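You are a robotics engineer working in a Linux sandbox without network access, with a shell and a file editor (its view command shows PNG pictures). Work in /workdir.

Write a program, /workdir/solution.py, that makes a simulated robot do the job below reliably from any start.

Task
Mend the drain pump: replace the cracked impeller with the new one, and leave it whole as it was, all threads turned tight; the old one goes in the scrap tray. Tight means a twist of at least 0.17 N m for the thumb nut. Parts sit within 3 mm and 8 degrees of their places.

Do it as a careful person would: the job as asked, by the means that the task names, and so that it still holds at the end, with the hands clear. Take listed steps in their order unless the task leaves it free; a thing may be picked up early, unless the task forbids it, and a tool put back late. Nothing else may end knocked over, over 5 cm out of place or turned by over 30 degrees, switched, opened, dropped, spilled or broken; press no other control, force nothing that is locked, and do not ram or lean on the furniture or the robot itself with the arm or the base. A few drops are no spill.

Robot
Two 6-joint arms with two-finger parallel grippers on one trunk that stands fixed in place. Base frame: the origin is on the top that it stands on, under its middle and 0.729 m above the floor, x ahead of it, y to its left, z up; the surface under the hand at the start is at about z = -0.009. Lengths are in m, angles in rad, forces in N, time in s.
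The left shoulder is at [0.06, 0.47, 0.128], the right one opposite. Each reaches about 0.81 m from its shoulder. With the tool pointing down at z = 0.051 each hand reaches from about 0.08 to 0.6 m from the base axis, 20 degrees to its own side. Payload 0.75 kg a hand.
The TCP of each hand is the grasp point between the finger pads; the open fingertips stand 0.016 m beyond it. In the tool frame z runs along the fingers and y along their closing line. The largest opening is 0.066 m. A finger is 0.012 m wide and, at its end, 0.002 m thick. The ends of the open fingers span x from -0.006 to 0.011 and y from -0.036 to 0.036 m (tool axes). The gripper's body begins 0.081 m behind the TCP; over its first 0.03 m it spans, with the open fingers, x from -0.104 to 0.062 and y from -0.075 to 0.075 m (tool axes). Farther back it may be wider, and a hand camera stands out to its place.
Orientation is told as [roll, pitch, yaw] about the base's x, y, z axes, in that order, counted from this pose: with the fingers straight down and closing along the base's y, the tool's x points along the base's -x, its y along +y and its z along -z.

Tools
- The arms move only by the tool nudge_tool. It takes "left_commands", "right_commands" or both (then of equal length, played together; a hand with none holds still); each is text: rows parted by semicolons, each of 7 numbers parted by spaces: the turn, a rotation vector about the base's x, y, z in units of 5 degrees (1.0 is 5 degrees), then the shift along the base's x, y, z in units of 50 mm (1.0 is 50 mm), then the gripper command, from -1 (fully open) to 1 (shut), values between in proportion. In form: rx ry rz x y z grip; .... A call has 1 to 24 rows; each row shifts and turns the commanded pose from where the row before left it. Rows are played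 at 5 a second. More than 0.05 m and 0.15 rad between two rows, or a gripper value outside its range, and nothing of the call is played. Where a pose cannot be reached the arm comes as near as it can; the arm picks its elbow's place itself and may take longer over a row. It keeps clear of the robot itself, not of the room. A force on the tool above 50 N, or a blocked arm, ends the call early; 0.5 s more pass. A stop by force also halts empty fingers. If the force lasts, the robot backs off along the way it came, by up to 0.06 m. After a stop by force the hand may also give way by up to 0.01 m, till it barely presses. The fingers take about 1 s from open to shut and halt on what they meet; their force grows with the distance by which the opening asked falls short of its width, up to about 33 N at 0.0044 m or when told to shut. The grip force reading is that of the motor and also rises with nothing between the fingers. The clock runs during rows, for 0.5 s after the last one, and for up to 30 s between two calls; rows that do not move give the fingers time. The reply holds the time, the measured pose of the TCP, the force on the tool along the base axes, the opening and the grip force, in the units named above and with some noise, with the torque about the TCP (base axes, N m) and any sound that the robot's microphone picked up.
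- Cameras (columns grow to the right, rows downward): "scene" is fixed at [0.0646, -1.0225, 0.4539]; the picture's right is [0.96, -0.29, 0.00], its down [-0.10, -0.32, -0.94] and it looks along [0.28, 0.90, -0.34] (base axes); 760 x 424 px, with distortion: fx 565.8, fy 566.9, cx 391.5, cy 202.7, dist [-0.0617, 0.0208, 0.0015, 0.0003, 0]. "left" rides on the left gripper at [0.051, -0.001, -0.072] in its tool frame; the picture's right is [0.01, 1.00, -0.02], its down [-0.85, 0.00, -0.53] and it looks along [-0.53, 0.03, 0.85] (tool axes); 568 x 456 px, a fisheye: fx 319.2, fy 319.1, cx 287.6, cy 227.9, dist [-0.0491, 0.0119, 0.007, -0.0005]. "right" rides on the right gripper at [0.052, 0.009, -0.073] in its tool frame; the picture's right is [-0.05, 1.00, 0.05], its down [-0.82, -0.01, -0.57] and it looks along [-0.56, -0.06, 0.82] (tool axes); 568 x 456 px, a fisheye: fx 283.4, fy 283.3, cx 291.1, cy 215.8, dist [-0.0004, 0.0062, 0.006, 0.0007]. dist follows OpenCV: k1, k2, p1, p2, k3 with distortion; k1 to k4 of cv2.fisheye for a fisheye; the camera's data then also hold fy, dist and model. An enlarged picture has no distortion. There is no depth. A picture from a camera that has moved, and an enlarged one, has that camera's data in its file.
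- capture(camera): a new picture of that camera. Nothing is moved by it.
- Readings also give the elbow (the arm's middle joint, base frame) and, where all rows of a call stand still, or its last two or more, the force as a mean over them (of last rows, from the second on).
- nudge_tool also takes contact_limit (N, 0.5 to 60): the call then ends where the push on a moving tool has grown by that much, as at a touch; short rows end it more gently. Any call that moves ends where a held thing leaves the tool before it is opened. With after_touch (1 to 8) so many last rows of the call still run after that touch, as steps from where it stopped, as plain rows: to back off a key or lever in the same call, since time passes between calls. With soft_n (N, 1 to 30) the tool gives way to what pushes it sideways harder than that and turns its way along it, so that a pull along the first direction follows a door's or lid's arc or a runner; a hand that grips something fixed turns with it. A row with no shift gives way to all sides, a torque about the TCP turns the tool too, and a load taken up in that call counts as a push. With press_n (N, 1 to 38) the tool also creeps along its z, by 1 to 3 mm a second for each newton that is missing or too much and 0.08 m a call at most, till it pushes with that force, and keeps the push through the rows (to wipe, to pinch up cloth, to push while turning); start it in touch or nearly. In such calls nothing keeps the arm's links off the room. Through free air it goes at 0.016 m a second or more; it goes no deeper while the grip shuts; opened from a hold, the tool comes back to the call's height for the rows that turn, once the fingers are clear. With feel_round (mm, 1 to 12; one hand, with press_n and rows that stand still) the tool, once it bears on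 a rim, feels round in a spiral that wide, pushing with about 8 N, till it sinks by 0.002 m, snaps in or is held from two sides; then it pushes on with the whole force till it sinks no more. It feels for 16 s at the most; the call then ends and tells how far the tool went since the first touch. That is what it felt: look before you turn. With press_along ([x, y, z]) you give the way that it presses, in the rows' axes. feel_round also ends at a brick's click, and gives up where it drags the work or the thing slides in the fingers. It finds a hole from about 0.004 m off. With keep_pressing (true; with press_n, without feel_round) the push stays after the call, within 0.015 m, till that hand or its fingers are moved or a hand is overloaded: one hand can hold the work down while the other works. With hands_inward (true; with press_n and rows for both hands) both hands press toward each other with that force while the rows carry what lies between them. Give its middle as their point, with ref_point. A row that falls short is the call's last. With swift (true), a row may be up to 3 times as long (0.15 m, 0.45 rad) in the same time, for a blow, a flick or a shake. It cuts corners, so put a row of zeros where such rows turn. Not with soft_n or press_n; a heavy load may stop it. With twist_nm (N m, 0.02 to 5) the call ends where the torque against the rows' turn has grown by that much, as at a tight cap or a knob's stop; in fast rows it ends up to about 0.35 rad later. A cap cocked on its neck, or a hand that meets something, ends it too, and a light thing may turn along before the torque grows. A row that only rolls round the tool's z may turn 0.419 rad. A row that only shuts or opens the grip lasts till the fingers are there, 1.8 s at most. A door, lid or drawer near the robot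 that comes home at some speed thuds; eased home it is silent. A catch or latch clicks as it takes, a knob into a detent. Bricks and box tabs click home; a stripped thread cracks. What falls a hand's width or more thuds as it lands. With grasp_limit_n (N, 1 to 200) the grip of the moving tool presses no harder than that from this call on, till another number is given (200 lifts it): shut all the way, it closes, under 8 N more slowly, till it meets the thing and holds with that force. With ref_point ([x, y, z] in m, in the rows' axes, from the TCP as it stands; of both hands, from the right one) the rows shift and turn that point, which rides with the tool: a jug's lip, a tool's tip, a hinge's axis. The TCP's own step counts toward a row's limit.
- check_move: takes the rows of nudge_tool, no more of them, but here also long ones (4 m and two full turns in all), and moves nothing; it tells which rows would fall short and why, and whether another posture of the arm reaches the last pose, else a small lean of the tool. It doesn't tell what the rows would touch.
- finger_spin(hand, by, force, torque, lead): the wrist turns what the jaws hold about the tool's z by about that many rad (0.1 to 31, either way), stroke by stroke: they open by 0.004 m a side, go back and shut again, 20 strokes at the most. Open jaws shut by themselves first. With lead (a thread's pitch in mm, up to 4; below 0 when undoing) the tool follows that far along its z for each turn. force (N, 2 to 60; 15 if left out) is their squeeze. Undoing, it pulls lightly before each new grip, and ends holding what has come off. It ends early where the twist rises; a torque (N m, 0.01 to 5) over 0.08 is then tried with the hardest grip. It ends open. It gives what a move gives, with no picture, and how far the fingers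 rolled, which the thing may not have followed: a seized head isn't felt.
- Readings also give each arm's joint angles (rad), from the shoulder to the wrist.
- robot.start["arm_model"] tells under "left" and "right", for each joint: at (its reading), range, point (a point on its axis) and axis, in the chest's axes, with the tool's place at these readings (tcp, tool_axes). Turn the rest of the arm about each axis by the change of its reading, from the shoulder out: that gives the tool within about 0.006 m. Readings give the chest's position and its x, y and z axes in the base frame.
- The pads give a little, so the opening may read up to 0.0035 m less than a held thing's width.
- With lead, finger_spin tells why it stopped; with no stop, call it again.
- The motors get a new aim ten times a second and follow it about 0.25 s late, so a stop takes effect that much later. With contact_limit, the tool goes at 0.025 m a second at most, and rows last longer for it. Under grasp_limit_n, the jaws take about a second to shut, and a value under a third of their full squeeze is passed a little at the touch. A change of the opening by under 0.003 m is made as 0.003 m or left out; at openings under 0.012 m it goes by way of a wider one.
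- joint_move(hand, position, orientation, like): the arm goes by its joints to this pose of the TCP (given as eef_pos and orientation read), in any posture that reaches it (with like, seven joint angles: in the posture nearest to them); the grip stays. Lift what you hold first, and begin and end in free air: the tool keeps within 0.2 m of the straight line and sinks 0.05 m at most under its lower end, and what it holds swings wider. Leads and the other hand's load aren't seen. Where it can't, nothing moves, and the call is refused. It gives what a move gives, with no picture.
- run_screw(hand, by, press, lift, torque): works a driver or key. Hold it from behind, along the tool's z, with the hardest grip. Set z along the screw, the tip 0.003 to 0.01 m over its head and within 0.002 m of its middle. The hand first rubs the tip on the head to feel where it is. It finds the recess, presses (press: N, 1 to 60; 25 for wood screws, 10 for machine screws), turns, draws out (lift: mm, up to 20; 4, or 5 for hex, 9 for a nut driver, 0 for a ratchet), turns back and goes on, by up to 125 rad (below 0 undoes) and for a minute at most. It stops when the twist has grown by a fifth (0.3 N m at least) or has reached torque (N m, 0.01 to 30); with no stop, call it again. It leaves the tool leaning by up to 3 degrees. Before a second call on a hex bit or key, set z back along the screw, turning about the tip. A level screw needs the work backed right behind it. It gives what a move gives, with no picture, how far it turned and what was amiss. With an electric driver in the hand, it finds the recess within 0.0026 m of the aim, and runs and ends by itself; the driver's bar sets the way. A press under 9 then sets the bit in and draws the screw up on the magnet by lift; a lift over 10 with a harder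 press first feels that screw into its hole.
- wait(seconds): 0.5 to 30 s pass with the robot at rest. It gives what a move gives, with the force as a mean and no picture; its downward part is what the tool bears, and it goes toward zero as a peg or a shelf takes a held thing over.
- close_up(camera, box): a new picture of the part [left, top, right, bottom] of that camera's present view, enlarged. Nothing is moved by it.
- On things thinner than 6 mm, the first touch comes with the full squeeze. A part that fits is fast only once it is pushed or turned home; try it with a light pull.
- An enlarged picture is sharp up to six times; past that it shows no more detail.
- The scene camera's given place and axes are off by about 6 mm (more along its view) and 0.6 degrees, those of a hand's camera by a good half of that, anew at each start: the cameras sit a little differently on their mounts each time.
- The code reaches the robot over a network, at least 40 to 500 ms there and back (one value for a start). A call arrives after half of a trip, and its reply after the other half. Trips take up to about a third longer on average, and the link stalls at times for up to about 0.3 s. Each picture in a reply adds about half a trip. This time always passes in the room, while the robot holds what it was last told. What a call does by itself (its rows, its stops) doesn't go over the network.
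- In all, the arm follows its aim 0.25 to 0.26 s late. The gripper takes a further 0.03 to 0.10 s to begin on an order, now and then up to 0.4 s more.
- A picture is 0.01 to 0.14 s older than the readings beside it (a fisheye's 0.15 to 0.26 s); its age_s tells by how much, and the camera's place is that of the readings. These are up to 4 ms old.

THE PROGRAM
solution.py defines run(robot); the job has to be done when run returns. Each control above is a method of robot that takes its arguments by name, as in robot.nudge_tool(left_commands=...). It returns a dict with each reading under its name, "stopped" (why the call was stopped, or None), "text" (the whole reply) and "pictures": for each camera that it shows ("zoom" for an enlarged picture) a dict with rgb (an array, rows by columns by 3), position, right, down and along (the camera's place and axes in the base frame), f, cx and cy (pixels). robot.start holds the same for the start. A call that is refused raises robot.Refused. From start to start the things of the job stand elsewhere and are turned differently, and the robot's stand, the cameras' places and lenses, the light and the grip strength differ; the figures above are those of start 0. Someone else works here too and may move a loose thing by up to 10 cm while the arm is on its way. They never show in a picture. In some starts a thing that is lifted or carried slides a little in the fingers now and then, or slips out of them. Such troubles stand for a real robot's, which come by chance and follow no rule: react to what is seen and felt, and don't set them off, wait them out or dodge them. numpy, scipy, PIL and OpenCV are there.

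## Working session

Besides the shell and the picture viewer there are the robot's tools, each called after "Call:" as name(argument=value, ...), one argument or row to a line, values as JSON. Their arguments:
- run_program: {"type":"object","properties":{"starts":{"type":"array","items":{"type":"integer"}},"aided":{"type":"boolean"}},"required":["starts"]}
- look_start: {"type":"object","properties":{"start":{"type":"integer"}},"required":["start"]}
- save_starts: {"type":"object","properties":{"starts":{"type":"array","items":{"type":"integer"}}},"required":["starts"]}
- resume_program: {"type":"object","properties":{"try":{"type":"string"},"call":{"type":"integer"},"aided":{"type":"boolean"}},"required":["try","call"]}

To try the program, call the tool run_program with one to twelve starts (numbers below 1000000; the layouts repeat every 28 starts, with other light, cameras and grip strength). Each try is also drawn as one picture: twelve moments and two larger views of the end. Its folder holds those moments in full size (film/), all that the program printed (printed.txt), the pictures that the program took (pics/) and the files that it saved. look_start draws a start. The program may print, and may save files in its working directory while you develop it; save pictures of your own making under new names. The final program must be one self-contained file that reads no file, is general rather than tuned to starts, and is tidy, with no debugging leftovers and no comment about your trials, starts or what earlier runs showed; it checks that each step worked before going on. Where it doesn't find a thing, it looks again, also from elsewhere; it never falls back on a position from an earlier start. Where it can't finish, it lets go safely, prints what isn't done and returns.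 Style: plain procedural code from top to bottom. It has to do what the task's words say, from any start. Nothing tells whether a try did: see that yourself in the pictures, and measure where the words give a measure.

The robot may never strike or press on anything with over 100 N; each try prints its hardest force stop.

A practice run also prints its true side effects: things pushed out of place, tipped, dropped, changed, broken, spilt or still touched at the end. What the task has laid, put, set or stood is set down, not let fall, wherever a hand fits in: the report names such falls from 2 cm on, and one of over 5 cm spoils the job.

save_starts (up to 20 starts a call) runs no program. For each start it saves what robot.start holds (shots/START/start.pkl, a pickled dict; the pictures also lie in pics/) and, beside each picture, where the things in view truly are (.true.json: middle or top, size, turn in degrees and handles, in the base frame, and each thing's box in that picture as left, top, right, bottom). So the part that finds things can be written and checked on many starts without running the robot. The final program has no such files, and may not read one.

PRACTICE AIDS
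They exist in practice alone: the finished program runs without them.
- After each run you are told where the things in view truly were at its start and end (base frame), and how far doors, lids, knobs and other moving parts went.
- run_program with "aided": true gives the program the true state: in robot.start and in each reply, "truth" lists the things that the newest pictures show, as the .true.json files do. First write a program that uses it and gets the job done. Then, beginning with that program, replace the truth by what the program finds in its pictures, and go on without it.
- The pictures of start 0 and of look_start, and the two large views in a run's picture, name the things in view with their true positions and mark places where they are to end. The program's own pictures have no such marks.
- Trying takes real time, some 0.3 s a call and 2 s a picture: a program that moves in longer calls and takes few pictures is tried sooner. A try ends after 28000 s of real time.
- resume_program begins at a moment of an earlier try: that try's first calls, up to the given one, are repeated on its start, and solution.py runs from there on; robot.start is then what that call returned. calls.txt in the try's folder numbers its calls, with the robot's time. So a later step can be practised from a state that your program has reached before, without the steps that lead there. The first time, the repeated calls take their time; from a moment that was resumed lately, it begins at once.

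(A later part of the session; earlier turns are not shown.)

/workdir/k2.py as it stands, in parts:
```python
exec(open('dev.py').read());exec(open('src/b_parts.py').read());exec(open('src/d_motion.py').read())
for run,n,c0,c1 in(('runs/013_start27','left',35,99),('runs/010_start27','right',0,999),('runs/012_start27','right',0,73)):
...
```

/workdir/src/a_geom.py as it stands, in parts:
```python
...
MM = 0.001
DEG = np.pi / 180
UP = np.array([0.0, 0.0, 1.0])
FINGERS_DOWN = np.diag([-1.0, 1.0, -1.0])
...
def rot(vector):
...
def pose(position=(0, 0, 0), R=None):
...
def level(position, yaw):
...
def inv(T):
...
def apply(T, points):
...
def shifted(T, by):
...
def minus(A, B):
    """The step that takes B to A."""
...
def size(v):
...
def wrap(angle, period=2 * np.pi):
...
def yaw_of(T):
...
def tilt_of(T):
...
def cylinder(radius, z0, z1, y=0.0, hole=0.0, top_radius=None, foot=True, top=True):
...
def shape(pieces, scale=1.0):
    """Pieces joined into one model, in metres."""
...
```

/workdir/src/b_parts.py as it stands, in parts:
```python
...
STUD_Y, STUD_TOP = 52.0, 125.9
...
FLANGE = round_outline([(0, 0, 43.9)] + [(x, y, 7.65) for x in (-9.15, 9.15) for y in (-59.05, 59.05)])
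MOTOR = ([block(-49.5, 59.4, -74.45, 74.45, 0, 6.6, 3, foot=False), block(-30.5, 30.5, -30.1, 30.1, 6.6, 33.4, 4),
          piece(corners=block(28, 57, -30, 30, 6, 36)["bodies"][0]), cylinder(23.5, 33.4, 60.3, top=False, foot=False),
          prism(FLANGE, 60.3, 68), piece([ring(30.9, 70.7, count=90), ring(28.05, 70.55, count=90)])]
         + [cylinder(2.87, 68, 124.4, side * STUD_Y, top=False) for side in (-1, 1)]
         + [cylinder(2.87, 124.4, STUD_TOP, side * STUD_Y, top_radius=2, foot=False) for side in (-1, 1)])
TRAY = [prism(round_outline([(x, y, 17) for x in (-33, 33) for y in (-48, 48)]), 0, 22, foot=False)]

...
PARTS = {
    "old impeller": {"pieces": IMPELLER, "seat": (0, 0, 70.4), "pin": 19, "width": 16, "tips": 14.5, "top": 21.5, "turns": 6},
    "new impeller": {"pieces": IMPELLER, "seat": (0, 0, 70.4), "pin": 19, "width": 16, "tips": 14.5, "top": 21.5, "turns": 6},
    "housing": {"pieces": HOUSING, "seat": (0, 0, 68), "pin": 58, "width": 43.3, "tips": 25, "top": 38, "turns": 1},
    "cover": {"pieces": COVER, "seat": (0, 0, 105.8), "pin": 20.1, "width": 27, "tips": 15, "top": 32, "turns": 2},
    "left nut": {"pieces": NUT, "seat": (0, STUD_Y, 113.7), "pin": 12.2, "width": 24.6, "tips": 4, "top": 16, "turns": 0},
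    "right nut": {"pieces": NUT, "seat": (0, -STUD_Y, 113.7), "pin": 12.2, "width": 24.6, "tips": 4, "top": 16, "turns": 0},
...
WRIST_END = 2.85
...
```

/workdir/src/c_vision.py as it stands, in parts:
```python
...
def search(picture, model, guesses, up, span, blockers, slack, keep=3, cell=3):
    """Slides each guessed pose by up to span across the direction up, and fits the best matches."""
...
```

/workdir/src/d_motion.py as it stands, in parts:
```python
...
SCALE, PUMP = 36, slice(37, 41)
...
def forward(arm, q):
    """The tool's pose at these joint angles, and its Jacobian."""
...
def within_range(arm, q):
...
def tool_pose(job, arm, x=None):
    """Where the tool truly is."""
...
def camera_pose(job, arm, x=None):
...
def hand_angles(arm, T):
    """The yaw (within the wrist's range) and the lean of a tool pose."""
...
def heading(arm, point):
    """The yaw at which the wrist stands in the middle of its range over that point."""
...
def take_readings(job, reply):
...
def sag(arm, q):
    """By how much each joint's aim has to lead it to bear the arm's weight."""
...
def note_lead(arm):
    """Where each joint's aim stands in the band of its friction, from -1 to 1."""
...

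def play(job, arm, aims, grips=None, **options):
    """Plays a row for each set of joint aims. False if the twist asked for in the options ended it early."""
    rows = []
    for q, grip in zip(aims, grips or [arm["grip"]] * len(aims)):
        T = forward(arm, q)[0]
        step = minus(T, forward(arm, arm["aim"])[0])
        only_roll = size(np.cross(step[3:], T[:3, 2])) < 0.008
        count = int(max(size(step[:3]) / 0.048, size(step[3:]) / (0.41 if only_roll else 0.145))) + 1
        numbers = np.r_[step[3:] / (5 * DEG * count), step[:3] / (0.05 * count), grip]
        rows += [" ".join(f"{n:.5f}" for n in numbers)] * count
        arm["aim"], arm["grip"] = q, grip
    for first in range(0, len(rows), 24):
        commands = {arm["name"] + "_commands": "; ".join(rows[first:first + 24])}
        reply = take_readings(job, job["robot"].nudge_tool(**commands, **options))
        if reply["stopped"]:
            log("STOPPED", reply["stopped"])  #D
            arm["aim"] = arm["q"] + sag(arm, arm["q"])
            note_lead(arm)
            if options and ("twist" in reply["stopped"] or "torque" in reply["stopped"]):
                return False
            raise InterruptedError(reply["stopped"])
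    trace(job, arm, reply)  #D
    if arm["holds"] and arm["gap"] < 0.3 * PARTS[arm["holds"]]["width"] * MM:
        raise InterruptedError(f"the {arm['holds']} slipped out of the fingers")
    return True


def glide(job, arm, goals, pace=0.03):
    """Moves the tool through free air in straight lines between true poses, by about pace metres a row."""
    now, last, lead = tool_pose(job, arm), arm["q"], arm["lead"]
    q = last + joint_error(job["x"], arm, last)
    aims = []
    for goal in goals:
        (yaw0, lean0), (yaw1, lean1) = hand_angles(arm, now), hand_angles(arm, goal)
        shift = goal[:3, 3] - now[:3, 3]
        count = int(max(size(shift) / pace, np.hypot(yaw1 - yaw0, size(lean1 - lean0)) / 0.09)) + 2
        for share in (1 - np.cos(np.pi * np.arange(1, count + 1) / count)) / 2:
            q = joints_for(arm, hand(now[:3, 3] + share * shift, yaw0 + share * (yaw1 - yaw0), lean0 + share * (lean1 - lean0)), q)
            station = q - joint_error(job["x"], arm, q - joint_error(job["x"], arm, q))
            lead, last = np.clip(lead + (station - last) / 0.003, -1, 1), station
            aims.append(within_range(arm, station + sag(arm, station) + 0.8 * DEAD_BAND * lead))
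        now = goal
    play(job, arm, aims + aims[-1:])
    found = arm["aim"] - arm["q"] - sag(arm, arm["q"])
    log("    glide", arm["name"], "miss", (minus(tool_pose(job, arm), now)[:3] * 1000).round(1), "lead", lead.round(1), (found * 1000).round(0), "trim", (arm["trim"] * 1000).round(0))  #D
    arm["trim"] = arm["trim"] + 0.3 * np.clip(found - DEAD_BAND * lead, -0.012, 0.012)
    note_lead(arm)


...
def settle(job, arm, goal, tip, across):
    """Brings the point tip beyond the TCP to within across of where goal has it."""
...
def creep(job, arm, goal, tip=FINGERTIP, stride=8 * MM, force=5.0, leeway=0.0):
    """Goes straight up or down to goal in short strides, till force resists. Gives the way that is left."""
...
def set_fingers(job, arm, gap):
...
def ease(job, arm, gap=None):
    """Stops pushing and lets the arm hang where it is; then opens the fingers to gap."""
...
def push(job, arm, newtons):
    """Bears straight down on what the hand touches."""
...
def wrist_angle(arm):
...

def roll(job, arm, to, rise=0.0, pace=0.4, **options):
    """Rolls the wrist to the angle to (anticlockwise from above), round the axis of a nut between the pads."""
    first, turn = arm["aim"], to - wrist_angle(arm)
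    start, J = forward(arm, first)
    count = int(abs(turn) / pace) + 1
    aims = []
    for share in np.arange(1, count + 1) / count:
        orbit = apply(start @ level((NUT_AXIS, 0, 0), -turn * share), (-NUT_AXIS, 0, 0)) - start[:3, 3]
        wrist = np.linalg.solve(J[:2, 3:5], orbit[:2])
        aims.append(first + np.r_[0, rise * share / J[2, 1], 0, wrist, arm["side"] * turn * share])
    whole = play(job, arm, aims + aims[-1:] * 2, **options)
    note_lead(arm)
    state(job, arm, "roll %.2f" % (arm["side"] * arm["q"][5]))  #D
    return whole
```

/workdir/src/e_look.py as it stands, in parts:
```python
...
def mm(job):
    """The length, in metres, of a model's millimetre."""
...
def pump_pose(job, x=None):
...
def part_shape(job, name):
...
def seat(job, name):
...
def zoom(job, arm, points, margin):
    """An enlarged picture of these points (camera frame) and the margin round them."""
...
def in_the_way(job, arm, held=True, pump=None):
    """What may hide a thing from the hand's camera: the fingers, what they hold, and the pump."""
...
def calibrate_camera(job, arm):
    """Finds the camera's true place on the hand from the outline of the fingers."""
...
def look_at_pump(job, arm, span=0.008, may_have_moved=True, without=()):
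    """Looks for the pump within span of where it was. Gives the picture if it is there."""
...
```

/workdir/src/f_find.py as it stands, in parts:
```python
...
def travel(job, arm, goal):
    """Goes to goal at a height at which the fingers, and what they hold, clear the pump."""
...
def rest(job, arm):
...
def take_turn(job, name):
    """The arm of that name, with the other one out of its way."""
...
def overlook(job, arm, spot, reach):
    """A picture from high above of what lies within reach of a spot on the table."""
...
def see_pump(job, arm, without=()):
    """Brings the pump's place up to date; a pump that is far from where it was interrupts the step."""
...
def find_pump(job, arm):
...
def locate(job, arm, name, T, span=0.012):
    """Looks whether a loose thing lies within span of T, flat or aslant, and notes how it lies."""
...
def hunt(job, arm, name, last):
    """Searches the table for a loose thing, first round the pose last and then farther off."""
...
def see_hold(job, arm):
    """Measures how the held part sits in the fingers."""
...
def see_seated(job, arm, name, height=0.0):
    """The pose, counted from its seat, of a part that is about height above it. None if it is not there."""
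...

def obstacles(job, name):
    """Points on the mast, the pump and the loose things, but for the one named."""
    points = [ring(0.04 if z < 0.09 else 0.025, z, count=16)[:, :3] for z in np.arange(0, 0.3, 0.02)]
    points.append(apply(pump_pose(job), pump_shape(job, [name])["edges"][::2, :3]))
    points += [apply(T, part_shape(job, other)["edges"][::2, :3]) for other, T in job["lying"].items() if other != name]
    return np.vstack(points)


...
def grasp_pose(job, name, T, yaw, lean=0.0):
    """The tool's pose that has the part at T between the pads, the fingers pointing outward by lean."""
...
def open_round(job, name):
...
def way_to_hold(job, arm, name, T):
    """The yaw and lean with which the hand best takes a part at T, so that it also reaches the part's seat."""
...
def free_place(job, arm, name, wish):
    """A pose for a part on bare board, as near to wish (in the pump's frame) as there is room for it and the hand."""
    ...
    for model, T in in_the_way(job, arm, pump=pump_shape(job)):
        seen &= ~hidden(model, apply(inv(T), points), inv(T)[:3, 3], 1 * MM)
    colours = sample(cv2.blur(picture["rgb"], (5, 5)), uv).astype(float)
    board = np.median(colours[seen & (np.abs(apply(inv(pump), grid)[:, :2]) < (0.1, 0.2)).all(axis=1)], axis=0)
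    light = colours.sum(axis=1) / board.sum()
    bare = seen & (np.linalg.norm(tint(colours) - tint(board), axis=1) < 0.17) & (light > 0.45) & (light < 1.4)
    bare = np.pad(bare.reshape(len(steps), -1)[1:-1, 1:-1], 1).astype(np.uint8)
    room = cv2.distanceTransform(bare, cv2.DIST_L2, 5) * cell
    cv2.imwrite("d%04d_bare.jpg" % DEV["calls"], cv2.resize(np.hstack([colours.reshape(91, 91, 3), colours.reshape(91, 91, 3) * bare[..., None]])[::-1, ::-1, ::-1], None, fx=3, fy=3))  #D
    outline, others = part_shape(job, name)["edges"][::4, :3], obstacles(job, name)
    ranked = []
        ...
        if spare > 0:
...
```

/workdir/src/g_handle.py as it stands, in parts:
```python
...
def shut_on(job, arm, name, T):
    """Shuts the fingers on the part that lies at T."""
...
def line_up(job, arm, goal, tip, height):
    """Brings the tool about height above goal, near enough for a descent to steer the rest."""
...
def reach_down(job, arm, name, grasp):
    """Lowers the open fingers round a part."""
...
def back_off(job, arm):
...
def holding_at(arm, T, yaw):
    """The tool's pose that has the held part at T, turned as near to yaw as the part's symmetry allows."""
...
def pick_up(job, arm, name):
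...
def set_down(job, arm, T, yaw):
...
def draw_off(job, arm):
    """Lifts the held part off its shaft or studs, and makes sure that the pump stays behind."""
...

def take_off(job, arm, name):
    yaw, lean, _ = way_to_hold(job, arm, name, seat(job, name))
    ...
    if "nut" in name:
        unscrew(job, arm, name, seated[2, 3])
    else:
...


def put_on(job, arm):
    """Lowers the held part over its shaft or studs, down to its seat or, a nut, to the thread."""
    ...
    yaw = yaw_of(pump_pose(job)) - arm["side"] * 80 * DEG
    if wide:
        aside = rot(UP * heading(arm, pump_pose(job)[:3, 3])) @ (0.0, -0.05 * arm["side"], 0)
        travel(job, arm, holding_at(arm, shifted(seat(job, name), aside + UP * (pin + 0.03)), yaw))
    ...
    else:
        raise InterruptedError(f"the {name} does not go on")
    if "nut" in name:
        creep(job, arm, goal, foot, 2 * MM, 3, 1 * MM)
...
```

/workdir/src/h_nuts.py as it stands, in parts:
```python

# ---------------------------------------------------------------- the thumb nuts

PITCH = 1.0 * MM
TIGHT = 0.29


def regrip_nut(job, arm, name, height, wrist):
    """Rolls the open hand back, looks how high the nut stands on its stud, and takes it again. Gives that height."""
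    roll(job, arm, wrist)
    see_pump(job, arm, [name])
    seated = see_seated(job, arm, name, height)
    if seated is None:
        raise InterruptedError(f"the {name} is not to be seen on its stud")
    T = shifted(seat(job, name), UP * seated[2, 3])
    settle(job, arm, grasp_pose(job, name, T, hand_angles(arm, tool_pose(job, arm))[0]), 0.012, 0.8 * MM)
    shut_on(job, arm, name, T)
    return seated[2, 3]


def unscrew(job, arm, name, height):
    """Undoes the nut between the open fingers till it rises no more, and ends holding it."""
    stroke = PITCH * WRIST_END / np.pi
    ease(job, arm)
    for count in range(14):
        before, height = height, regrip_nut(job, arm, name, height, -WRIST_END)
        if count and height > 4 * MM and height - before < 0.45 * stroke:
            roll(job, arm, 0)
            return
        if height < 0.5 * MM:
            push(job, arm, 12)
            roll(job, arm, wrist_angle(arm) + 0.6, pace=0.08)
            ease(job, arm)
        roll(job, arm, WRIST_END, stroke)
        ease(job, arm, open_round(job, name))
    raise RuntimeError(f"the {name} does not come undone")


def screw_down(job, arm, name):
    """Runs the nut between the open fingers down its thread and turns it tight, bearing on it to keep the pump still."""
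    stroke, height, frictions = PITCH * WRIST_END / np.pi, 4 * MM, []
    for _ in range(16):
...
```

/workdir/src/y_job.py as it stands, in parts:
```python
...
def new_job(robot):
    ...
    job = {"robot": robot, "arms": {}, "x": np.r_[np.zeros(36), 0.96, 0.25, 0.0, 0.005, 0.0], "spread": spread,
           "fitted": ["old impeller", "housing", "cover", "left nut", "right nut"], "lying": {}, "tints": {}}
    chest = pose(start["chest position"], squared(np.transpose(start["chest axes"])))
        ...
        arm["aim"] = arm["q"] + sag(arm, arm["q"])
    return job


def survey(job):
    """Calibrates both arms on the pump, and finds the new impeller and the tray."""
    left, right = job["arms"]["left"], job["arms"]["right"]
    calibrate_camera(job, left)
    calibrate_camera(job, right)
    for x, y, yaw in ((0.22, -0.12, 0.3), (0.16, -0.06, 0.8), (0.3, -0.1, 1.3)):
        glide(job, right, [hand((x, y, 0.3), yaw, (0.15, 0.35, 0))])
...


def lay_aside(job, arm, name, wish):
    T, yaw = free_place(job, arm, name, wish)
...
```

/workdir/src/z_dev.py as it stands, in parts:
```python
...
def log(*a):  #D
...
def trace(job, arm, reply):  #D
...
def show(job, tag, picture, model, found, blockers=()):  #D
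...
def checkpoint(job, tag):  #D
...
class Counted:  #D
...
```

View /workdir/v/a.jpg

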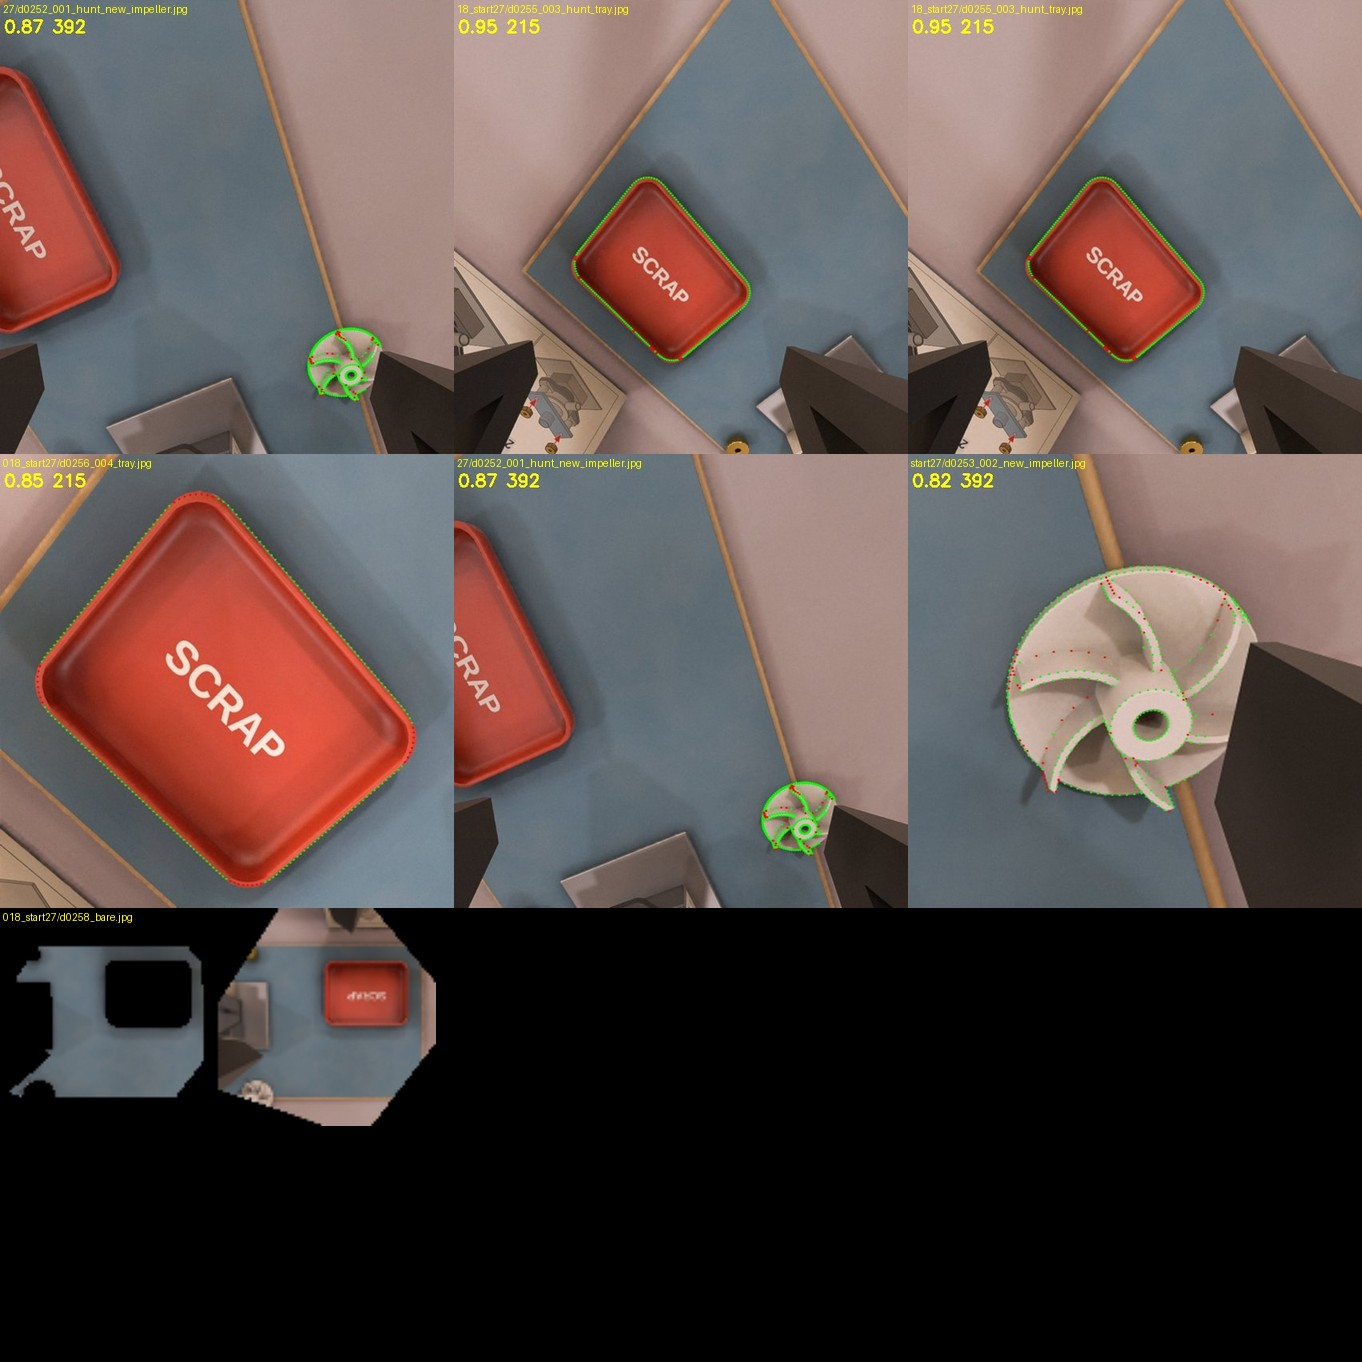

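```bash
cd /workdir && ls runs/027_start27/d043[12]* runs/027_start27/d062[67]*; python3 mont.py v/a.jpg 3 0.8 runs/027_start27/d0431*pump.jpg runs/027_start27/d0432*nut.jpg runs/027_start27/d0626*pump.jpg
```

```text
runs/027_start27/d0431_031_pump.jpg
runs/027_start27/d0432_032_left_nut.jpg
runs/027_start27/d0626_066_pump.jpg
runs/027_start27/d0627_067_right_nut.jpg
```

View /workdir/v/a.jpg

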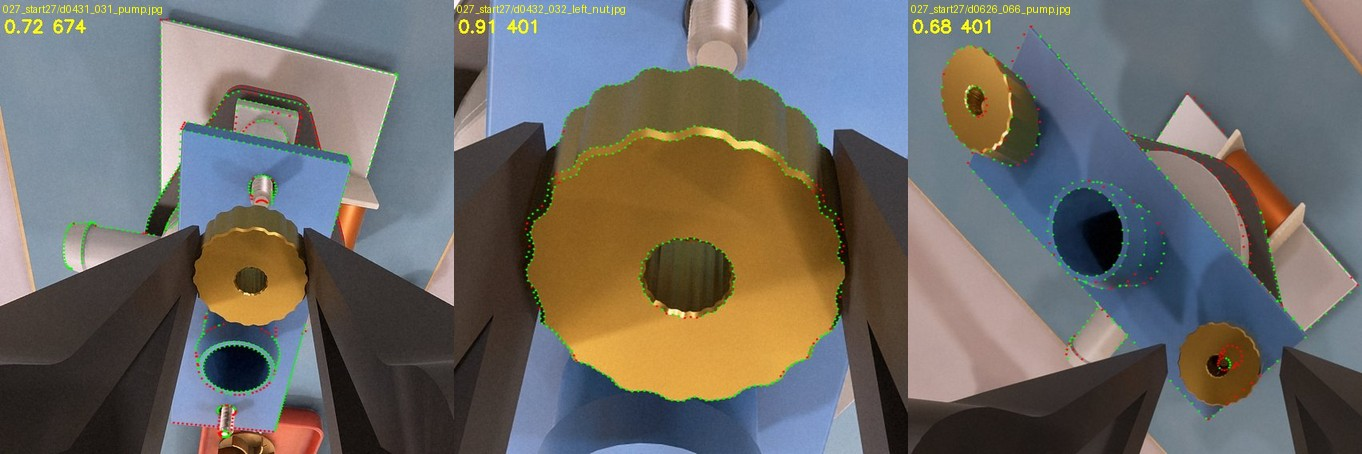

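```bash
cd /workdir && python3 - <<'E'
import re
def sub(p,a,b):
    s=open(p).read();assert a in s,(p,a);open(p,'w').write(s.replace(a,b))
sub('src/b_parts.py','''MOTOR = (''','''STUDS = {side: [cylinder(2.87, 68, 124.4, side * STUD_Y, top=False),
                cylinder(2.87, 124.4, STUD_TOP, side * STUD_Y, top_radius=2, foot=False)] for side in (-1, 1)}
MOTOR = (''')
sub('src/b_parts.py','''         + [cylinder(2.87, 68, 124.4, side * STUD_Y, top=False) for side in (-1, 1)]
         + [cylinder(2.87, 124.4, STUD_TOP, side * STUD_Y, top_radius=2, foot=False) for side in (-1, 1)])''','''         + STUDS[-1] + STUDS[1])''')
sub('src/b_parts.py','(x, y, 17) for x in (-33, 33) for y in (-48, 48)','(x, y, 19.5) for x in (-30.5, 30.5) for y in (-45.5, 45.5)')
sub('src/b_parts.py','"tips": 4,','"tips": 5,')
sub('src/f_find.py','''def obstacles(''','''def see_studs(job, arm, name):
    """A part's seat in the pump's frame as its studs show it; the loose parts round them may sit a little aside."""
    home = pose(np.array(PARTS[name]["seat"]) * mm(job))
    model = shape([p for side in STUDS if side * home[1, 3] >= 0 for p in STUDS[side]], job["x"][SCALE])
    T, blockers = inv(camera_pose(job, arm)) @ pump_pose(job), in_the_way(job, arm)
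    blockers += [(part_shape(job, other), inv(camera_pose(job, arm)) @ seat(job, other)) for other in job["fitted"]]
    picture = zoom(job, arm, apply(T, model["edges"][model["edges"][:, 2] > 0.1, :3]), 0.012)
    fits = search(picture, model, [T], T[:3, 2], 2 * MM, blockers, (2 * MM, 0.1 * MM, 0.01 * DEG, 1 * DEG))
    if fits: show(job, "studs", picture, model, fits[0], blockers); log("   studs", (minus(inv(T) @ fits[0]["pose"] @ home, home) * 1000).round(2))  #D
    return inv(T) @ fits[0]["pose"] @ home if fits and fits[0]["score"] > 0.5 else home


def obstacles(''')
s=open('src/g_handle.py').read()
a=s.index('    if wide:\n        aside');b=s.index('    else:\n        raise InterruptedError(f"the {name} does not go on")')
s=s[:a]+'''    aside = wide * rot(UP * heading(arm, pump_pose(job)[:3, 3])) @ (0.0, -0.05 * arm["side"], 0)
    for x, y in ((0, 0), (0, 0), (0.7, 0), (-0.7, 0), (0, 0.7), (0, -0.7)):
        travel(job, arm, holding_at(arm, shifted(seat(job, name), aside + UP * (pin + 0.03)), yaw))
        see_pump(job, arm)
        home = see_studs(job, arm, name) @ pose((x * MM, y * MM, 0))
        if wide:
            glide(job, arm, [holding_at(arm, shifted(seat(job, name), UP * (pin + height)), yaw) for height in (0.03, 0.022)])
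            look_at_pump(job, arm, may_have_moved=False)
        see_hold(job, arm)
        goal, foot = holding_at(arm, pump_pose(job) @ home, yaw), arm["hold"][2, 3]
        line_up(job, arm, shifted(goal, UP * pin), foot, 0.02)
        if creep(job, arm, shifted(goal, UP * (pin - 5 * MM)), foot, 4.5 * MM) < 2 * MM:
            break
        ease(job, arm)
        back_off(job, arm)
'''+s[b:]
s=s.replace('''        unscrew(job, arm, name, seated[2, 3])''','''        unscrew(job, arm, name, seated[2, 3])''')
open('src/g_handle.py','w').write(s)

open('src/h_nuts.py','w').write('''

# ---------------------------------------------------------------- the thumb nuts

PITCH = 1.0 * MM
FLAT = 24 * DEG
TIGHT = 0.28


def regrip_nut(job, arm, name, height, way):
    """Rolls the open hand back against way, looks how the nut stands on its stud and takes it by two flats. Gives its height."""
    roll(job, arm, -way * (WRIST_END - 0.2))
    seated = see_seated(job, arm, name, height)
    if seated is None:
        see_pump(job, arm)
        seated = see_seated(job, arm, name, height)
    if seated is None:
        raise InterruptedError(f"the {name} is not to be seen on its stud")
    T = seat(job, name) @ level(seated[:3, 3], yaw_of(seated))
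    turn = wrap(yaw_of(T) + FLAT - hand_angles(arm, tool_pose(job, arm))[0] - way * 0.1, np.pi / 4) + way * 0.1
    if abs(turn) > 0.05:
        roll(job, arm, wrist_angle(arm) + turn)
    settle(job, arm, grasp_pose(job, name, T, hand_angles(arm, tool_pose(job, arm))[0]), 0.012, 0.8 * MM)
    shut_on(job, arm, name, T)
    return seated[2, 3]


def turn_nut(job, arm, to, **options):
    return roll(job, arm, to, PITCH * (to - wrist_angle(arm)) / (2 * np.pi), **options)


def unscrew(job, arm, name, height):
    """Undoes the nut between the open fingers till it rises no more, and ends holding it."""
    ease(job, arm)
    heights = []
    for _ in range(14):
        height = regrip_nut(job, arm, name, height, 1)
        heights.append(height)
        if len(heights) > 2 and height > 3.5 * MM and height - heights[-3] < 1.0 * PITCH:
            roll(job, arm, wrist_angle(arm) + 2)
            return
        if len(heights) == 1:
            push(job, arm, 12)
            turn_nut(job, arm, wrist_angle(arm) + 0.6, pace=0.08)
            ease(job, arm)
        turn_nut(job, arm, WRIST_END)
        ease(job, arm, open_round(job, name))
    raise InterruptedError(f"the {name} does not come undone")


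def steady_twist(job, arm):
    """The mean of several readings of the twist about the upright."""
    readings = []
    for _ in range(4):
        take_readings(job, job["robot"].wait(seconds=0.5))
        readings.append(arm["torque"][2])
    return float(np.mean(readings))


def tighten(job, arm, friction):
    """Turns the held nut on in small steps, bearing on it to keep the pump still. Whether it came tight in this stroke."""
    newtons, step, strained, facing = 12, 0.05, 0, yaw_of(pump_pose(job))
    push(job, arm, newtons)
    while wrist_angle(arm) - step > -WRIST_END - 0.1:
        turn_nut(job, arm, wrist_angle(arm) - step)
        twist = arm["torque"][2] - friction
        if twist > TIGHT and steady_twist(job, arm) - friction > TIGHT - 0.02:
            log("   TIGHT %.3f friction %.3f" % (steady_twist(job, arm) - friction, friction))  #D
            return True
        step, strained = 0.2 if twist < 0.07 else 0.05, strained + (twist > 0.12)
        if twist > 0.12 and strained % 5 == 0:
            see_pump(job, arm)
            if wrap(facing - yaw_of(pump_pose(job))) > 4 * DEG:
                if newtons > 20:
                    raise RuntimeError(f"the pump turns along before the {arm['holds']} is tight")
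                newtons, facing = newtons + 12, yaw_of(pump_pose(job))
                push(job, arm, newtons)
    return False


def screw_down(job, arm, name, height):
    """Runs the nut between the open fingers down its thread and turns it tight."""
    frictions = [0.08]
    for _ in range(14):
        height, tight = regrip_nut(job, arm, name, height, -1), False
        if height > 1.9 * PITCH:
            push(job, arm, 3)
            turn_nut(job, arm, -WRIST_END)
            frictions.append(arm["torque"][2])
        else:
            tight = tighten(job, arm, np.median(frictions))
        ease(job, arm, open_round(job, name))
        if tight:
            return
    raise InterruptedError(f"the {name} does not run down its thread")
''')
s=open('src/d_motion.py').read()
a=s.index('def play(');b=s.index('def glide(')
s=s[:a]+'''def play(job, arm, aims, grips=None):
    """Plays a row for each set of joint aims. A stop, or a part that slips away, interrupts the step."""
    rows = []
    for q, grip in zip(aims, grips or [arm["grip"]] * len(aims)):
        T = forward(arm, q)[0]
        step = minus(T, forward(arm, arm["aim"])[0])
        only_roll = size(np.cross(step[3:], T[:3, 2])) < 0.008
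        count = int(max(size(step[:3]) / 0.048, size(step[3:]) / (0.41 if only_roll else 0.145))) + 1
        numbers = np.r_[step[3:] / (5 * DEG * count), step[:3] / (0.05 * count), grip]
        rows += [" ".join(f"{n:.5f}" for n in numbers)] * count
        arm["aim"], arm["grip"] = q, grip
    for first in range(0, len(rows), 24):
        commands = {arm["name"] + "_commands": "; ".join(rows[first:first + 24])}
        reply = take_readings(job, job["robot"].nudge_tool(**commands))
        trace(job, arm, reply)  #D
        if reply["stopped"]:
            raise InterruptedError(reply["stopped"])
    if arm["holds"] and not gripping(job, arm):
        raise InterruptedError(f"the {arm['holds']} slipped out of the fingers")


def gripping(job, arm):
    return arm["gap"] > 0.3 * PARTS[arm["holds"]]["width"] * mm(job)


def aim_anew(job, arm):
    """Sets the arm's aim to where the arm stands, since a stop leaves it unknown."""
    take_readings(job, job["robot"].wait(seconds=1))
    aim = within_range(arm, arm["q"] + sag(arm, arm["q"]))
    T = forward(arm, aim)[0]
    R = T[:3, :3] @ FINGERS_DOWN
    angles = np.array([np.arctan2(R[2, 1], R[2, 2]), -np.arcsin(R[2, 0]), np.arctan2(R[1, 0], R[0, 0])])
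    take_readings(job, job["robot"].joint_move(hand=arm["name"], position=T[:3, 3].tolist(), orientation=angles.tolist(),
                                               like=np.insert(aim, 2, 0).tolist()))
    arm["aim"] = aim
    note_lead(arm)


'''+s[b:]
s=s.replace('pace=0.4, **options):','pace=0.4):').replace('''    whole = play(job, arm, aims + aims[-1:] * 2, **options)
''','''    play(job, arm, aims + aims[-1:])
''').replace('''    return whole
''','')
open('src/d_motion.py','w').write(s)
sub('src/h_nuts.py','''def turn_nut(job, arm, to, **options):
    return roll(job, arm, to, PITCH * (to - wrist_angle(arm)) / (2 * np.pi), **options)''','''def turn_nut(job, arm, to, pace=0.4):
    roll(job, arm, to, PITCH * (to - wrist_angle(arm)) / (2 * np.pi), pace)''')

s=open('src/g_handle.py').read()
a=s.index('def take_off(');b=s.index('def put_on(')
s=s[:a]+'''def reach_fitted(job, arm, name):
    """Lowers the open fingers round a part on the pump. Gives its pose, counted from its seat."""
    yaw, lean, _ = way_to_hold(job, arm, name, seat(job, name))
    set_fingers(job, arm, open_round(job, name))
    travel(job, arm, shifted(grasp_pose(job, name, seat(job, name), yaw, lean), UP * 0.035))
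    see_pump(job, arm)
    seated = see_seated(job, arm, name)
    if seated is None:
        raise InterruptedError(f"the {name} is not to be seen on the pump")
    seated = level(seated[:3, 3], yaw_of(seated))
    reach_down(job, arm, name, grasp_pose(job, name, seat(job, name) @ seated, yaw, lean))
    return seated


def take_off(job, arm, name):
    seated = reach_fitted(job, arm, name)
    if "nut" in name:
        unscrew(job, arm, name, seated[2, 3])
    else:
        shut_on(job, arm, name, seat(job, name) @ seated)
    draw_off(job, arm)


'''+s[b:]
open('src/g_handle.py','w').write(s)

s=open('src/y_job.py').read()
s=s[:s.index('def lay_aside(')]+'''def take(job, arm, name):
    """Gets a part into the hand, from wherever it is."""
    if name in job["fitted"]:
        take_off(job, arm, name)
    elif name in job["lying"]:
        pick_up(job, arm, name)


def lay_aside(job, arm, name):
    if name not in job["places"]:
        job["places"][name] = free_place(job, arm, name, ASIDE[name])
    take(job, arm, name)
    set_down(job, arm, *job["places"][name])


def scrap(job, arm, name):
    take(job, arm, name)
    overlook(job, arm, job["lying"]["tray"][:3, 3], 0.1)
    if not locate(job, arm, "tray", job["lying"]["tray"]):
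        hunt(job, arm, "tray", job["lying"]["tray"])
    tray = job["lying"]["tray"]
    yaw = np.pi / 2 + wrap(yaw_of(tray), np.pi)
    set_down(job, arm, level(np.r_[tray[:2, 3] - (0.008, 0), pump_pose(job)[2, 3] + 0.004], 0), yaw)


def refit(job, arm, name):
    if "nut" in name and name in job["fitted"]:
        screw_down(job, arm, name, reach_fitted(job, arm, name)[2, 3])
    else:
        take(job, arm, name)
        put_on(job, arm)
        if "nut" in name:
            screw_down(job, arm, name, 5 * MM)
    back_off(job, arm)
    see_pump(job, arm)
    seated = see_seated(job, arm, name)
    if seated is None or size(seated[:3, 3]) > 2 * MM or tilt_of(seated) > 4 * DEG:
        raise InterruptedError(f"the {name} does not sit in its place")


def recover(job, arm, name):
    """After an interruption: brings the hand clear, and finds out anew where the pump and the part are."""
    aim_anew(job, arm)
    last = tool_pose(job, arm) @ arm["hold"] if arm["holds"] else job["lying"].get(name, seat(job, name))
    if not arm["holds"] or name in job["fitted"] or not gripping(job, arm):
        ease(job, arm, open_round(job, name))
    back_off(job, arm)
    find_pump(job, arm)
    if not arm["holds"]:
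        job["lying"].pop(name, None)
        job["fitted"] = [other for other in job["fitted"] if other != name]
        if any(see_seated(job, arm, name, height * MM) is not None for height in range(0, int(PARTS[name]["pin"]), 8)):
            job["fitted"].append(name)
        else:
            hunt(job, arm, name, last)


ASIDE = {"left nut": (0.1, 0.14, 0), "right nut": (0.09, -0.1, 0), "cover": (0.04, 0.21, 0), "housing": (-0.05, 0.2, 0)}
STEPS = [(lay_aside, "left", "left nut"), (lay_aside, "right", "right nut"), (lay_aside, "left", "cover"),
         (lay_aside, "left", "housing"), (scrap, "right", "old impeller"), (refit, "right", "new impeller"),
         (refit, "left", "housing"), (refit, "left", "cover"), (refit, "left", "left nut"), (refit, "right", "right nut")]


def run(robot):
    robot = Counted(robot)  #D
    job = new_job(robot)
    try:
        if "done" not in job:
            survey(job)
            job["done"] = 0
        for step, side, name in STEPS[job["done"]:]:
            checkpoint(job, "s%d" % job["done"])  #D
            arm = take_turn(job, side)
            for attempt in range(4):
                try:
                    if attempt:
                        checkpoint(job, "r%d.%d" % (job["done"], attempt))  #D
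                        recover(job, arm, name)
                    step(job, arm, name)
                    break
                except (InterruptedError, robot.Refused) as trouble:
                    print(f"{name}: {trouble}")
                    log("TROUBLE", name, trouble)  #D
            else:
                raise RuntimeError("too many interruptions")
            job["done"] += 1
    except RuntimeError as trouble:
        print("Not done:", trouble)
    checkpoint(job, "end")  #D
    for arm in job["arms"].values():
        rest(job, arm)
'''
s=s.replace('"lying": {}, "tints": {}}','"lying": {}, "places": {}, "tints": {}}')
s=s.replace('''        arm["aim"] = arm["q"] + sag(arm, arm["q"])
    return job''','''    return job''').replace('''    calibrate_camera(job, left)
    calibrate_camera(job, right)
''','''    for arm in (left, right):
        aim_anew(job, arm)
        calibrate_camera(job, arm)
''')
open('src/y_job.py','w').write(s)
sub('src/f_find.py','''colours.reshape(91, 91, 3) * bare[..., None]])[::-1, ::-1, ::-1], None''','''colours.reshape(91, 91, 3) * bare[..., None]])[::-1, ::-1, ::-1].astype(np.uint8), None''')
E
python3 build.py; nproc
```

```text
2
```

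Call:
run_program(
  starts=[4,9,14,24,0,19],
)

```text
start 4: the program ran to its end; ended at 258 s after 144 calls; force stops 0; side effects: dp motor was pushed out of place; picture: runs/028_start4/film.png
truly, at the start (base frame, m): new impeller middle [0.192, -0.22, 0.018], turned 177.0 degrees; pump housing middle [0.256, -0.075, 0.09], turned -98.0 degrees; inlet cover middle [0.272, -0.078, 0.123], turned -98.0 degrees; thumb nut middle [0.279, -0.029, 0.123], turned -98.0 degrees; thumb nut middle [0.265, -0.126, 0.123], turned -98.0 degrees; scrap top [0.362, -0.26, 0.011], turned 102.0 degrees; pump motor middle [0.277, -0.078, 0.067], turned -98.0 degrees; leaflet middle [0.563, -0.367, 0.129], turned -85.0 degrees; pump repair board middle [0.272, -0.054, 0.002], turned -84.0 degrees; scrap tray middle [0.362, -0.26, 0.018], turned 102.0 degrees; cream pillowcase middle [0.806, -0.385, 0.159], its own corners [[0.67, -0.215, 0.156], [0.671, -0.222, 0.158], [0.669, -0.221, 0.16], [0.677, -0.216, 0.16]], 28% lying open; orange t-shirt middle [0.364, -0.714, 0.022], its own corners (two of the hem, then the upper outer ends) [[0.382, -0.72, -0.003], [0.342, -0.666, -0.003], [0.317, -0.632, 0.001], [0.437, -0.78, -0.003]], the middle of its top edge [0.351, -0.6, -0.003], 24% lying open
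truly, at the end (base frame, m): new impeller middle [0.192, -0.22, 0.018], turned 177.0 degrees; pump housing middle [0.227, -0.014, 0.09], turned -170.0 degrees; inlet cover middle [0.23, -0.03, 0.123], turned -170.0 degrees; thumb nut middle [0.279, -0.021, 0.128], turned -149.0 degrees; thumb nut middle [0.182, -0.038, 0.123], turned -170.0 degrees; scrap top [0.362, -0.26, 0.011], turned 102.0 degrees; scrap tray middle [0.362, -0.26, 0.018], turned 102.0 degrees; floor soap jug middle [0.419, 0.472, 0.106], turned 132.0 degrees; pump motor middle [0.231, -0.034, 0.067], turned -170.0 degrees; pump repair board middle [0.272, -0.054, 0.002], turned -84.0 degrees; leaflet middle [0.563, -0.367, 0.129], turned -85.0 degrees
left nut: the pump is not to be seen in its place
Not done: the pump cannot be found standing upright

start 9: the program ran to its end; ended at 1488 s after 1064 calls; force stops 0; side effects: dp motor was pushed out of place; picture: runs/028_start9/film.png
truly, at the start (base frame, m): new impeller middle [0.098, -0.159, 0.015], turned -36.0 degrees; pump housing middle [0.217, -0.025, 0.094], turned -74.0 degrees; inlet cover middle [0.233, -0.02, 0.129], turned -74.0 degrees; thumb nut middle [0.219, 0.029, 0.129], turned -74.0 degrees; thumb nut middle [0.247, -0.069, 0.129], turned -74.0 degrees; scrap top [0.336, -0.206, 0.012], turned 14.0 degrees; pump motor middle [0.238, -0.019, 0.07], turned -74.0 degrees; scrap tray middle [0.336, -0.206, 0.019], turned 14.0 degrees; pump repair board middle [0.211, -0.003, 0.003], turned -75.0 degrees; empty jar middle [0.355, -0.417, 0.055], turned 127.0 degrees; leaflet middle [0.556, -0.302, 0.13], turned -75.0 degrees; iron heat dial middle [0.693, 0.13, 0.24], turned to 0.0 degrees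 (shut 0.0, open 270.0); iron middle [0.689, 0.145, 0.236], turned -75.0 degrees
truly, at the end (base frame, m): new impeller middle [0.245, -0.081, 0.088], turned -24.0 degrees; pump housing middle [0.228, -0.081, 0.094], turned -85.0 degrees; inlet cover middle [0.245, -0.08, 0.129], turned -86.0 degrees; thumb nut middle [0.24, -0.029, 0.129], turned 157.0 degrees; thumb nut middle [0.249, -0.131, 0.129], turned -135.0 degrees; cracked impeller middle [0.325, -0.212, 0.023], turned -150.0 degrees; scrap top [0.336, -0.207, 0.012], turned 14.0 degrees; empty jar middle [0.355, -0.417, 0.055], turned 127.0 degrees; scrap tray middle [0.336, -0.207, 0.019], turned 14.0 degrees; pump motor middle [0.25, -0.08, 0.07], turned -85.0 degrees; leaflet middle [0.556, -0.302, 0.13], turned -75.0 degrees; pump repair board middle [0.211, -0.004, 0.003], turned -75.0 degrees; wood glue bottle middle [-0.153, 0.345, 0.072], turned 49.0 degrees
truly, parts that move: iron heat dial turns from 0 (shut) to 270 (open) degrees: 0 at the start, 0 to 0 on the way, 0 at the end
old impeller: stopped in row 9 (right hand): the arm was blocked; the commanded pose is now the measured one
left nut: stopped in row 2 (left hand): the held thing left the tool; the commanded pose is now the measured one
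right nut: stopped in row 2 (right hand): the held thing left the tool; the commanded pose is now the measured one

start 14: the program ran to its end; ended at 1705 s after 1204 calls; force stops 0; side effects: none; picture: runs/028_start14/film.png
truly, at the start (base frame, m): new impeller middle [0.191, -0.133, 0.02], turned -179.0 degrees; pump housing middle [0.215, -0.028, 0.091], turned -91.0 degrees; inlet cover middle [0.23, -0.029, 0.123], turned -91.0 degrees; thumb nut middle [0.231, 0.019, 0.123], turned -91.0 degrees; thumb nut middle [0.229, -0.077, 0.123], turned -91.0 degrees; scrap top [0.302, -0.244, 0.014], turned 109.0 degrees; pump motor middle [0.235, -0.029, 0.069], turned -91.0 degrees; scrap tray middle [0.302, -0.244, 0.021], turned 109.0 degrees; pump repair board middle [0.223, -0.033, 0.004], turned -84.0 degrees; leaflet middle [0.508, -0.373, 0.131], turned -84.0 degrees; iron heat dial middle [0.72, 0.026, 0.241], turned to 0.0 degrees (shut 0.0, open 270.0); iron middle [0.718, 0.042, 0.237], turned -84.0 degrees
truly, at the end (base frame, m): pump housing middle [0.205, -0.021, 0.091], turned -111.0 degrees; inlet cover middle [0.219, -0.028, 0.123], turned -111.0 degrees; thumb nut middle [0.237, 0.017, 0.123], turned 64.0 degrees; thumb nut middle [0.202, -0.072, 0.123], turned -143.0 degrees; cracked impeller middle [0.292, -0.247, 0.024], turned -89.0 degrees; scrap top [0.3, -0.245, 0.014], turned 108.0 degrees; scrap tray middle [0.3, -0.245, 0.021], turned 108.0 degrees; gloss black can middle [0.371, 0.481, 0.094], turned 47.0 degrees; foam seal can middle [-0.089, 0.32, 0.094], turned -103.0 degrees; pump motor middle [0.224, -0.029, 0.069], turned -112.0 degrees; leaflet middle [0.508, -0.373, 0.131], turned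 -84.0 degrees; pump repair board middle [0.221, -0.033, 0.004], turned -84.0 degrees
truly, parts that move: iron heat dial turns from 0 (shut) to 270 (open) degrees: 0 at the start, 0 to 0 on the way, 0 at the end
left nut: the left nut does not sit in its place

start 24: the program ran to its end; ended at 501 s after 335 calls; force stops 1, the hardest at 50 N; side effects: dp motor was pushed out of place; dp worn is still touched; picture: runs/028_start24/film.png
truly, at the start (base frame, m): new impeller middle [0.259, -0.13, 0.018], turned 146.0 degrees; pump housing middle [0.24, 0.035, 0.09], turned -83.0 degrees; inlet cover middle [0.256, 0.037, 0.123], turned -83.0 degrees; thumb nut middle [0.249, 0.086, 0.123], turned -83.0 degrees; thumb nut middle [0.262, -0.012, 0.123], turned -83.0 degrees; scrap top [0.349, -0.171, 0.011], turned 83.0 degrees; pump motor middle [0.26, 0.038, 0.067], turned -83.0 degrees; pump repair board middle [0.248, 0.041, 0.002], turned -80.0 degrees; scrap tray middle [0.349, -0.171, 0.018], turned 83.0 degrees; foam seal can middle [0.341, -0.399, 0.091], turned 176.0 degrees; iron heat dial middle [0.739, 0.135, 0.236], turned to 0.0 degrees (shut 0.0, open 270.0); iron middle [0.736, 0.15, 0.232], turned -80.0 degrees; leaflet middle [0.567, -0.301, 0.129], turned -77.0 degrees
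truly, at the end (base frame, m): new impeller middle [0.259, -0.13, 0.018], turned 146.0 degrees; pump housing middle [0.165, 0.228, 0.025], turned -83.0 degrees; inlet cover middle [0.257, 0.247, 0.023], turned -82.0 degrees; thumb nut middle [0.312, 0.238, 0.015], turned 84.0 degrees; thumb nut middle [0.375, -0.071, 0.015], turned 64.0 degrees; cracked impeller middle [0.247, -0.015, 0.086], turned -94.0 degrees; scrap top [0.349, -0.171, 0.011], turned 83.0 degrees; pump motor middle [0.252, -0.015, 0.067], turned -92.0 degrees; pump repair board middle [0.247, 0.041, 0.002], turned -80.0 degrees; scrap tray middle [0.349, -0.171, 0.018], turned 83.0 degrees; foam seal can middle [0.341, -0.399, 0.091], turned 176.0 degrees; empty jar middle [0.391, 0.578, 0.054], turned -88.0 degrees; leaflet middle [0.567, -0.301, 0.129], turned -77.0 degrees
truly, parts that move: iron heat dial turns from 0 (shut) to 270 (open) degrees: 0 at the start, 0 to 0 on the way, 0 at the end
old impeller: stopped in row 8 (right hand): the arm was blocked; the commanded pose is now the measured one
old impeller: stopped in row 9 (right hand): the arm was blocked; the commanded pose is now the measured one
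old impeller: stopped in row 5 (right hand): the arm was blocked; the commanded pose is now the measured one
old impeller: stopped in row 4 (right hand): the force on the tool passed its limit at 50 N (the readings are from after the stop); the commanded pose is now the measured one
Not done: too many interruptions

start 0: the program ran to its end; ended at 643 s after 343 calls; force stops 0; side effects: dp motor was pushed out of place; dp worn was dropped, not set down; picture: runs/028_start0/film.png
truly, at the start (base frame, m): new impeller middle [0.29, -0.18, 0.013], turned 11.0 degrees; pump housing middle [0.254, -0.04, 0.086], turned -79.0 degrees; inlet cover middle [0.27, -0.037, 0.119], turned -79.0 degrees; thumb nut middle [0.261, 0.012, 0.119], turned -79.0 degrees; thumb nut middle [0.28, -0.086, 0.119], turned -79.0 degrees; scrap top [0.377, -0.286, 0.006], turned 91.0 degrees; pump motor middle [0.275, -0.036, 0.063], turned -79.0 degrees; leaflet middle [0.566, -0.348, 0.123], turned -84.0 degrees; scrap tray middle [0.377, -0.286, 0.013], turned 91.0 degrees; pump repair board middle [0.267, -0.044, -0.003], turned -82.0 degrees; cream pillowcase middle [0.813, -0.352, 0.154], its own corners [[0.67, -0.188, 0.151], [0.672, -0.195, 0.153], [0.67, -0.194, 0.154], [0.677, -0.189, 0.155]], 28% lying open; orange t-shirt middle [0.385, -0.699, 0.017], its own corners (two of the hem, then the upper outer ends) [[0.404, -0.704, -0.008], [0.362, -0.652, -0.008], [0.335, -0.619, -0.004], [0.461, -0.761, -0.008]], the middle of its top edge [0.368, -0.586, -0.008], 24% lying open; ironing board middle [0.803, -0.257, -0.291], turned -82.0 degrees; empty jar middle [0.572, -0.685, 0.049], turned 53.0 degrees
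truly, at the end (base frame, m): new impeller middle [0.29, -0.18, 0.013], turned 11.0 degrees; pump housing middle [0.174, 0.147, 0.021], turned -80.0 degrees; inlet cover middle [0.269, 0.185, 0.018], turned -80.0 degrees; thumb nut middle [0.341, 0.117, 0.01], turned 133.0 degrees; thumb nut middle [0.392, -0.134, 0.01], turned 158.0 degrees; cracked impeller middle [0.4, -0.353, 0.079], turned -88.0 degrees; pump motor middle [0.405, -0.351, 0.06], turned -85.0 degrees; canning jar middle [0.418, 0.467, 0.047], turned -130.0 degrees; pump repair board middle [0.267, -0.043, -0.003], turned -82.0 degrees; leaflet middle [0.571, -0.348, 0.123], turned -84.0 degrees
truly, parts that move: iron heat dial turns from 0 (shut) to 270 (open) degrees: 0 at the start, 0 to 0 on the way, 0 at the end
old impeller: stopped in row 14 (right hand): the held thing left the tool; the commanded pose is now the measured one
Not done: the pump cannot be found standing upright

start 19: the program ran to its end; ended at 1912 s after 1346 calls; force stops 0; side effects: dp motor was pushed out of place; picture: runs/028_start19/film.png
truly, at the start (base frame, m): new impeller middle [0.11, -0.11, 0.021], turned -9.0 degrees; pump housing middle [0.232, -0.067, 0.098], turned -78.0 degrees; inlet cover middle [0.248, -0.064, 0.133], turned -78.0 degrees; thumb nut middle [0.237, -0.013, 0.133], turned -78.0 degrees; thumb nut middle [0.259, -0.115, 0.133], turned -78.0 degrees; scrap top [0.319, -0.278, 0.016], turned 90.0 degrees; scrap tray middle [0.319, -0.278, 0.023], turned 90.0 degrees; leaflet middle [0.505, -0.415, 0.132], turned -88.0 degrees; pump motor middle [0.253, -0.063, 0.074], turned -78.0 degrees; pump repair board middle [0.25, -0.051, 0.006], turned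 -90.0 degrees
truly, at the end (base frame, m): pump housing middle [0.306, -0.101, 0.098], turned 168.0 degrees; inlet cover middle [0.302, -0.117, 0.133], turned 166.0 degrees; thumb nut middle [0.353, -0.129, 0.133], turned 158.0 degrees; thumb nut middle [0.252, -0.106, 0.133], turned 177.0 degrees; cracked impeller middle [0.331, -0.291, 0.027], turned -109.0 degrees; scrap top [0.346, -0.302, 0.016], turned 66.0 degrees; scrap tray middle [0.346, -0.302, 0.023], turned 66.0 degrees; pump motor middle [0.301, -0.122, 0.074], turned 167.0 degrees; pump repair board middle [0.251, -0.052, 0.006], turned -90.0 degrees; leaflet middle [0.512, -0.416, 0.132], turned -89.0 degrees
housing: stopped in row 4 (left hand): the held thing left the tool; the commanded pose is now the measured one
housing: stopped in row 6 (left hand): the held thing left the tool; the commanded pose is now the measured one
left nut: the left nut slipped out of the fingers
left nut: stopped in row 2 (left hand): the held thing left the tool; the commanded pose is now the measured one
left nut: stopped in row 2 (left hand): the held thing left the tool; the commanded pose is now the measured one
right nut: the pump is not to be seen in its place
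Not done: the pump cannot be found standing upright
```

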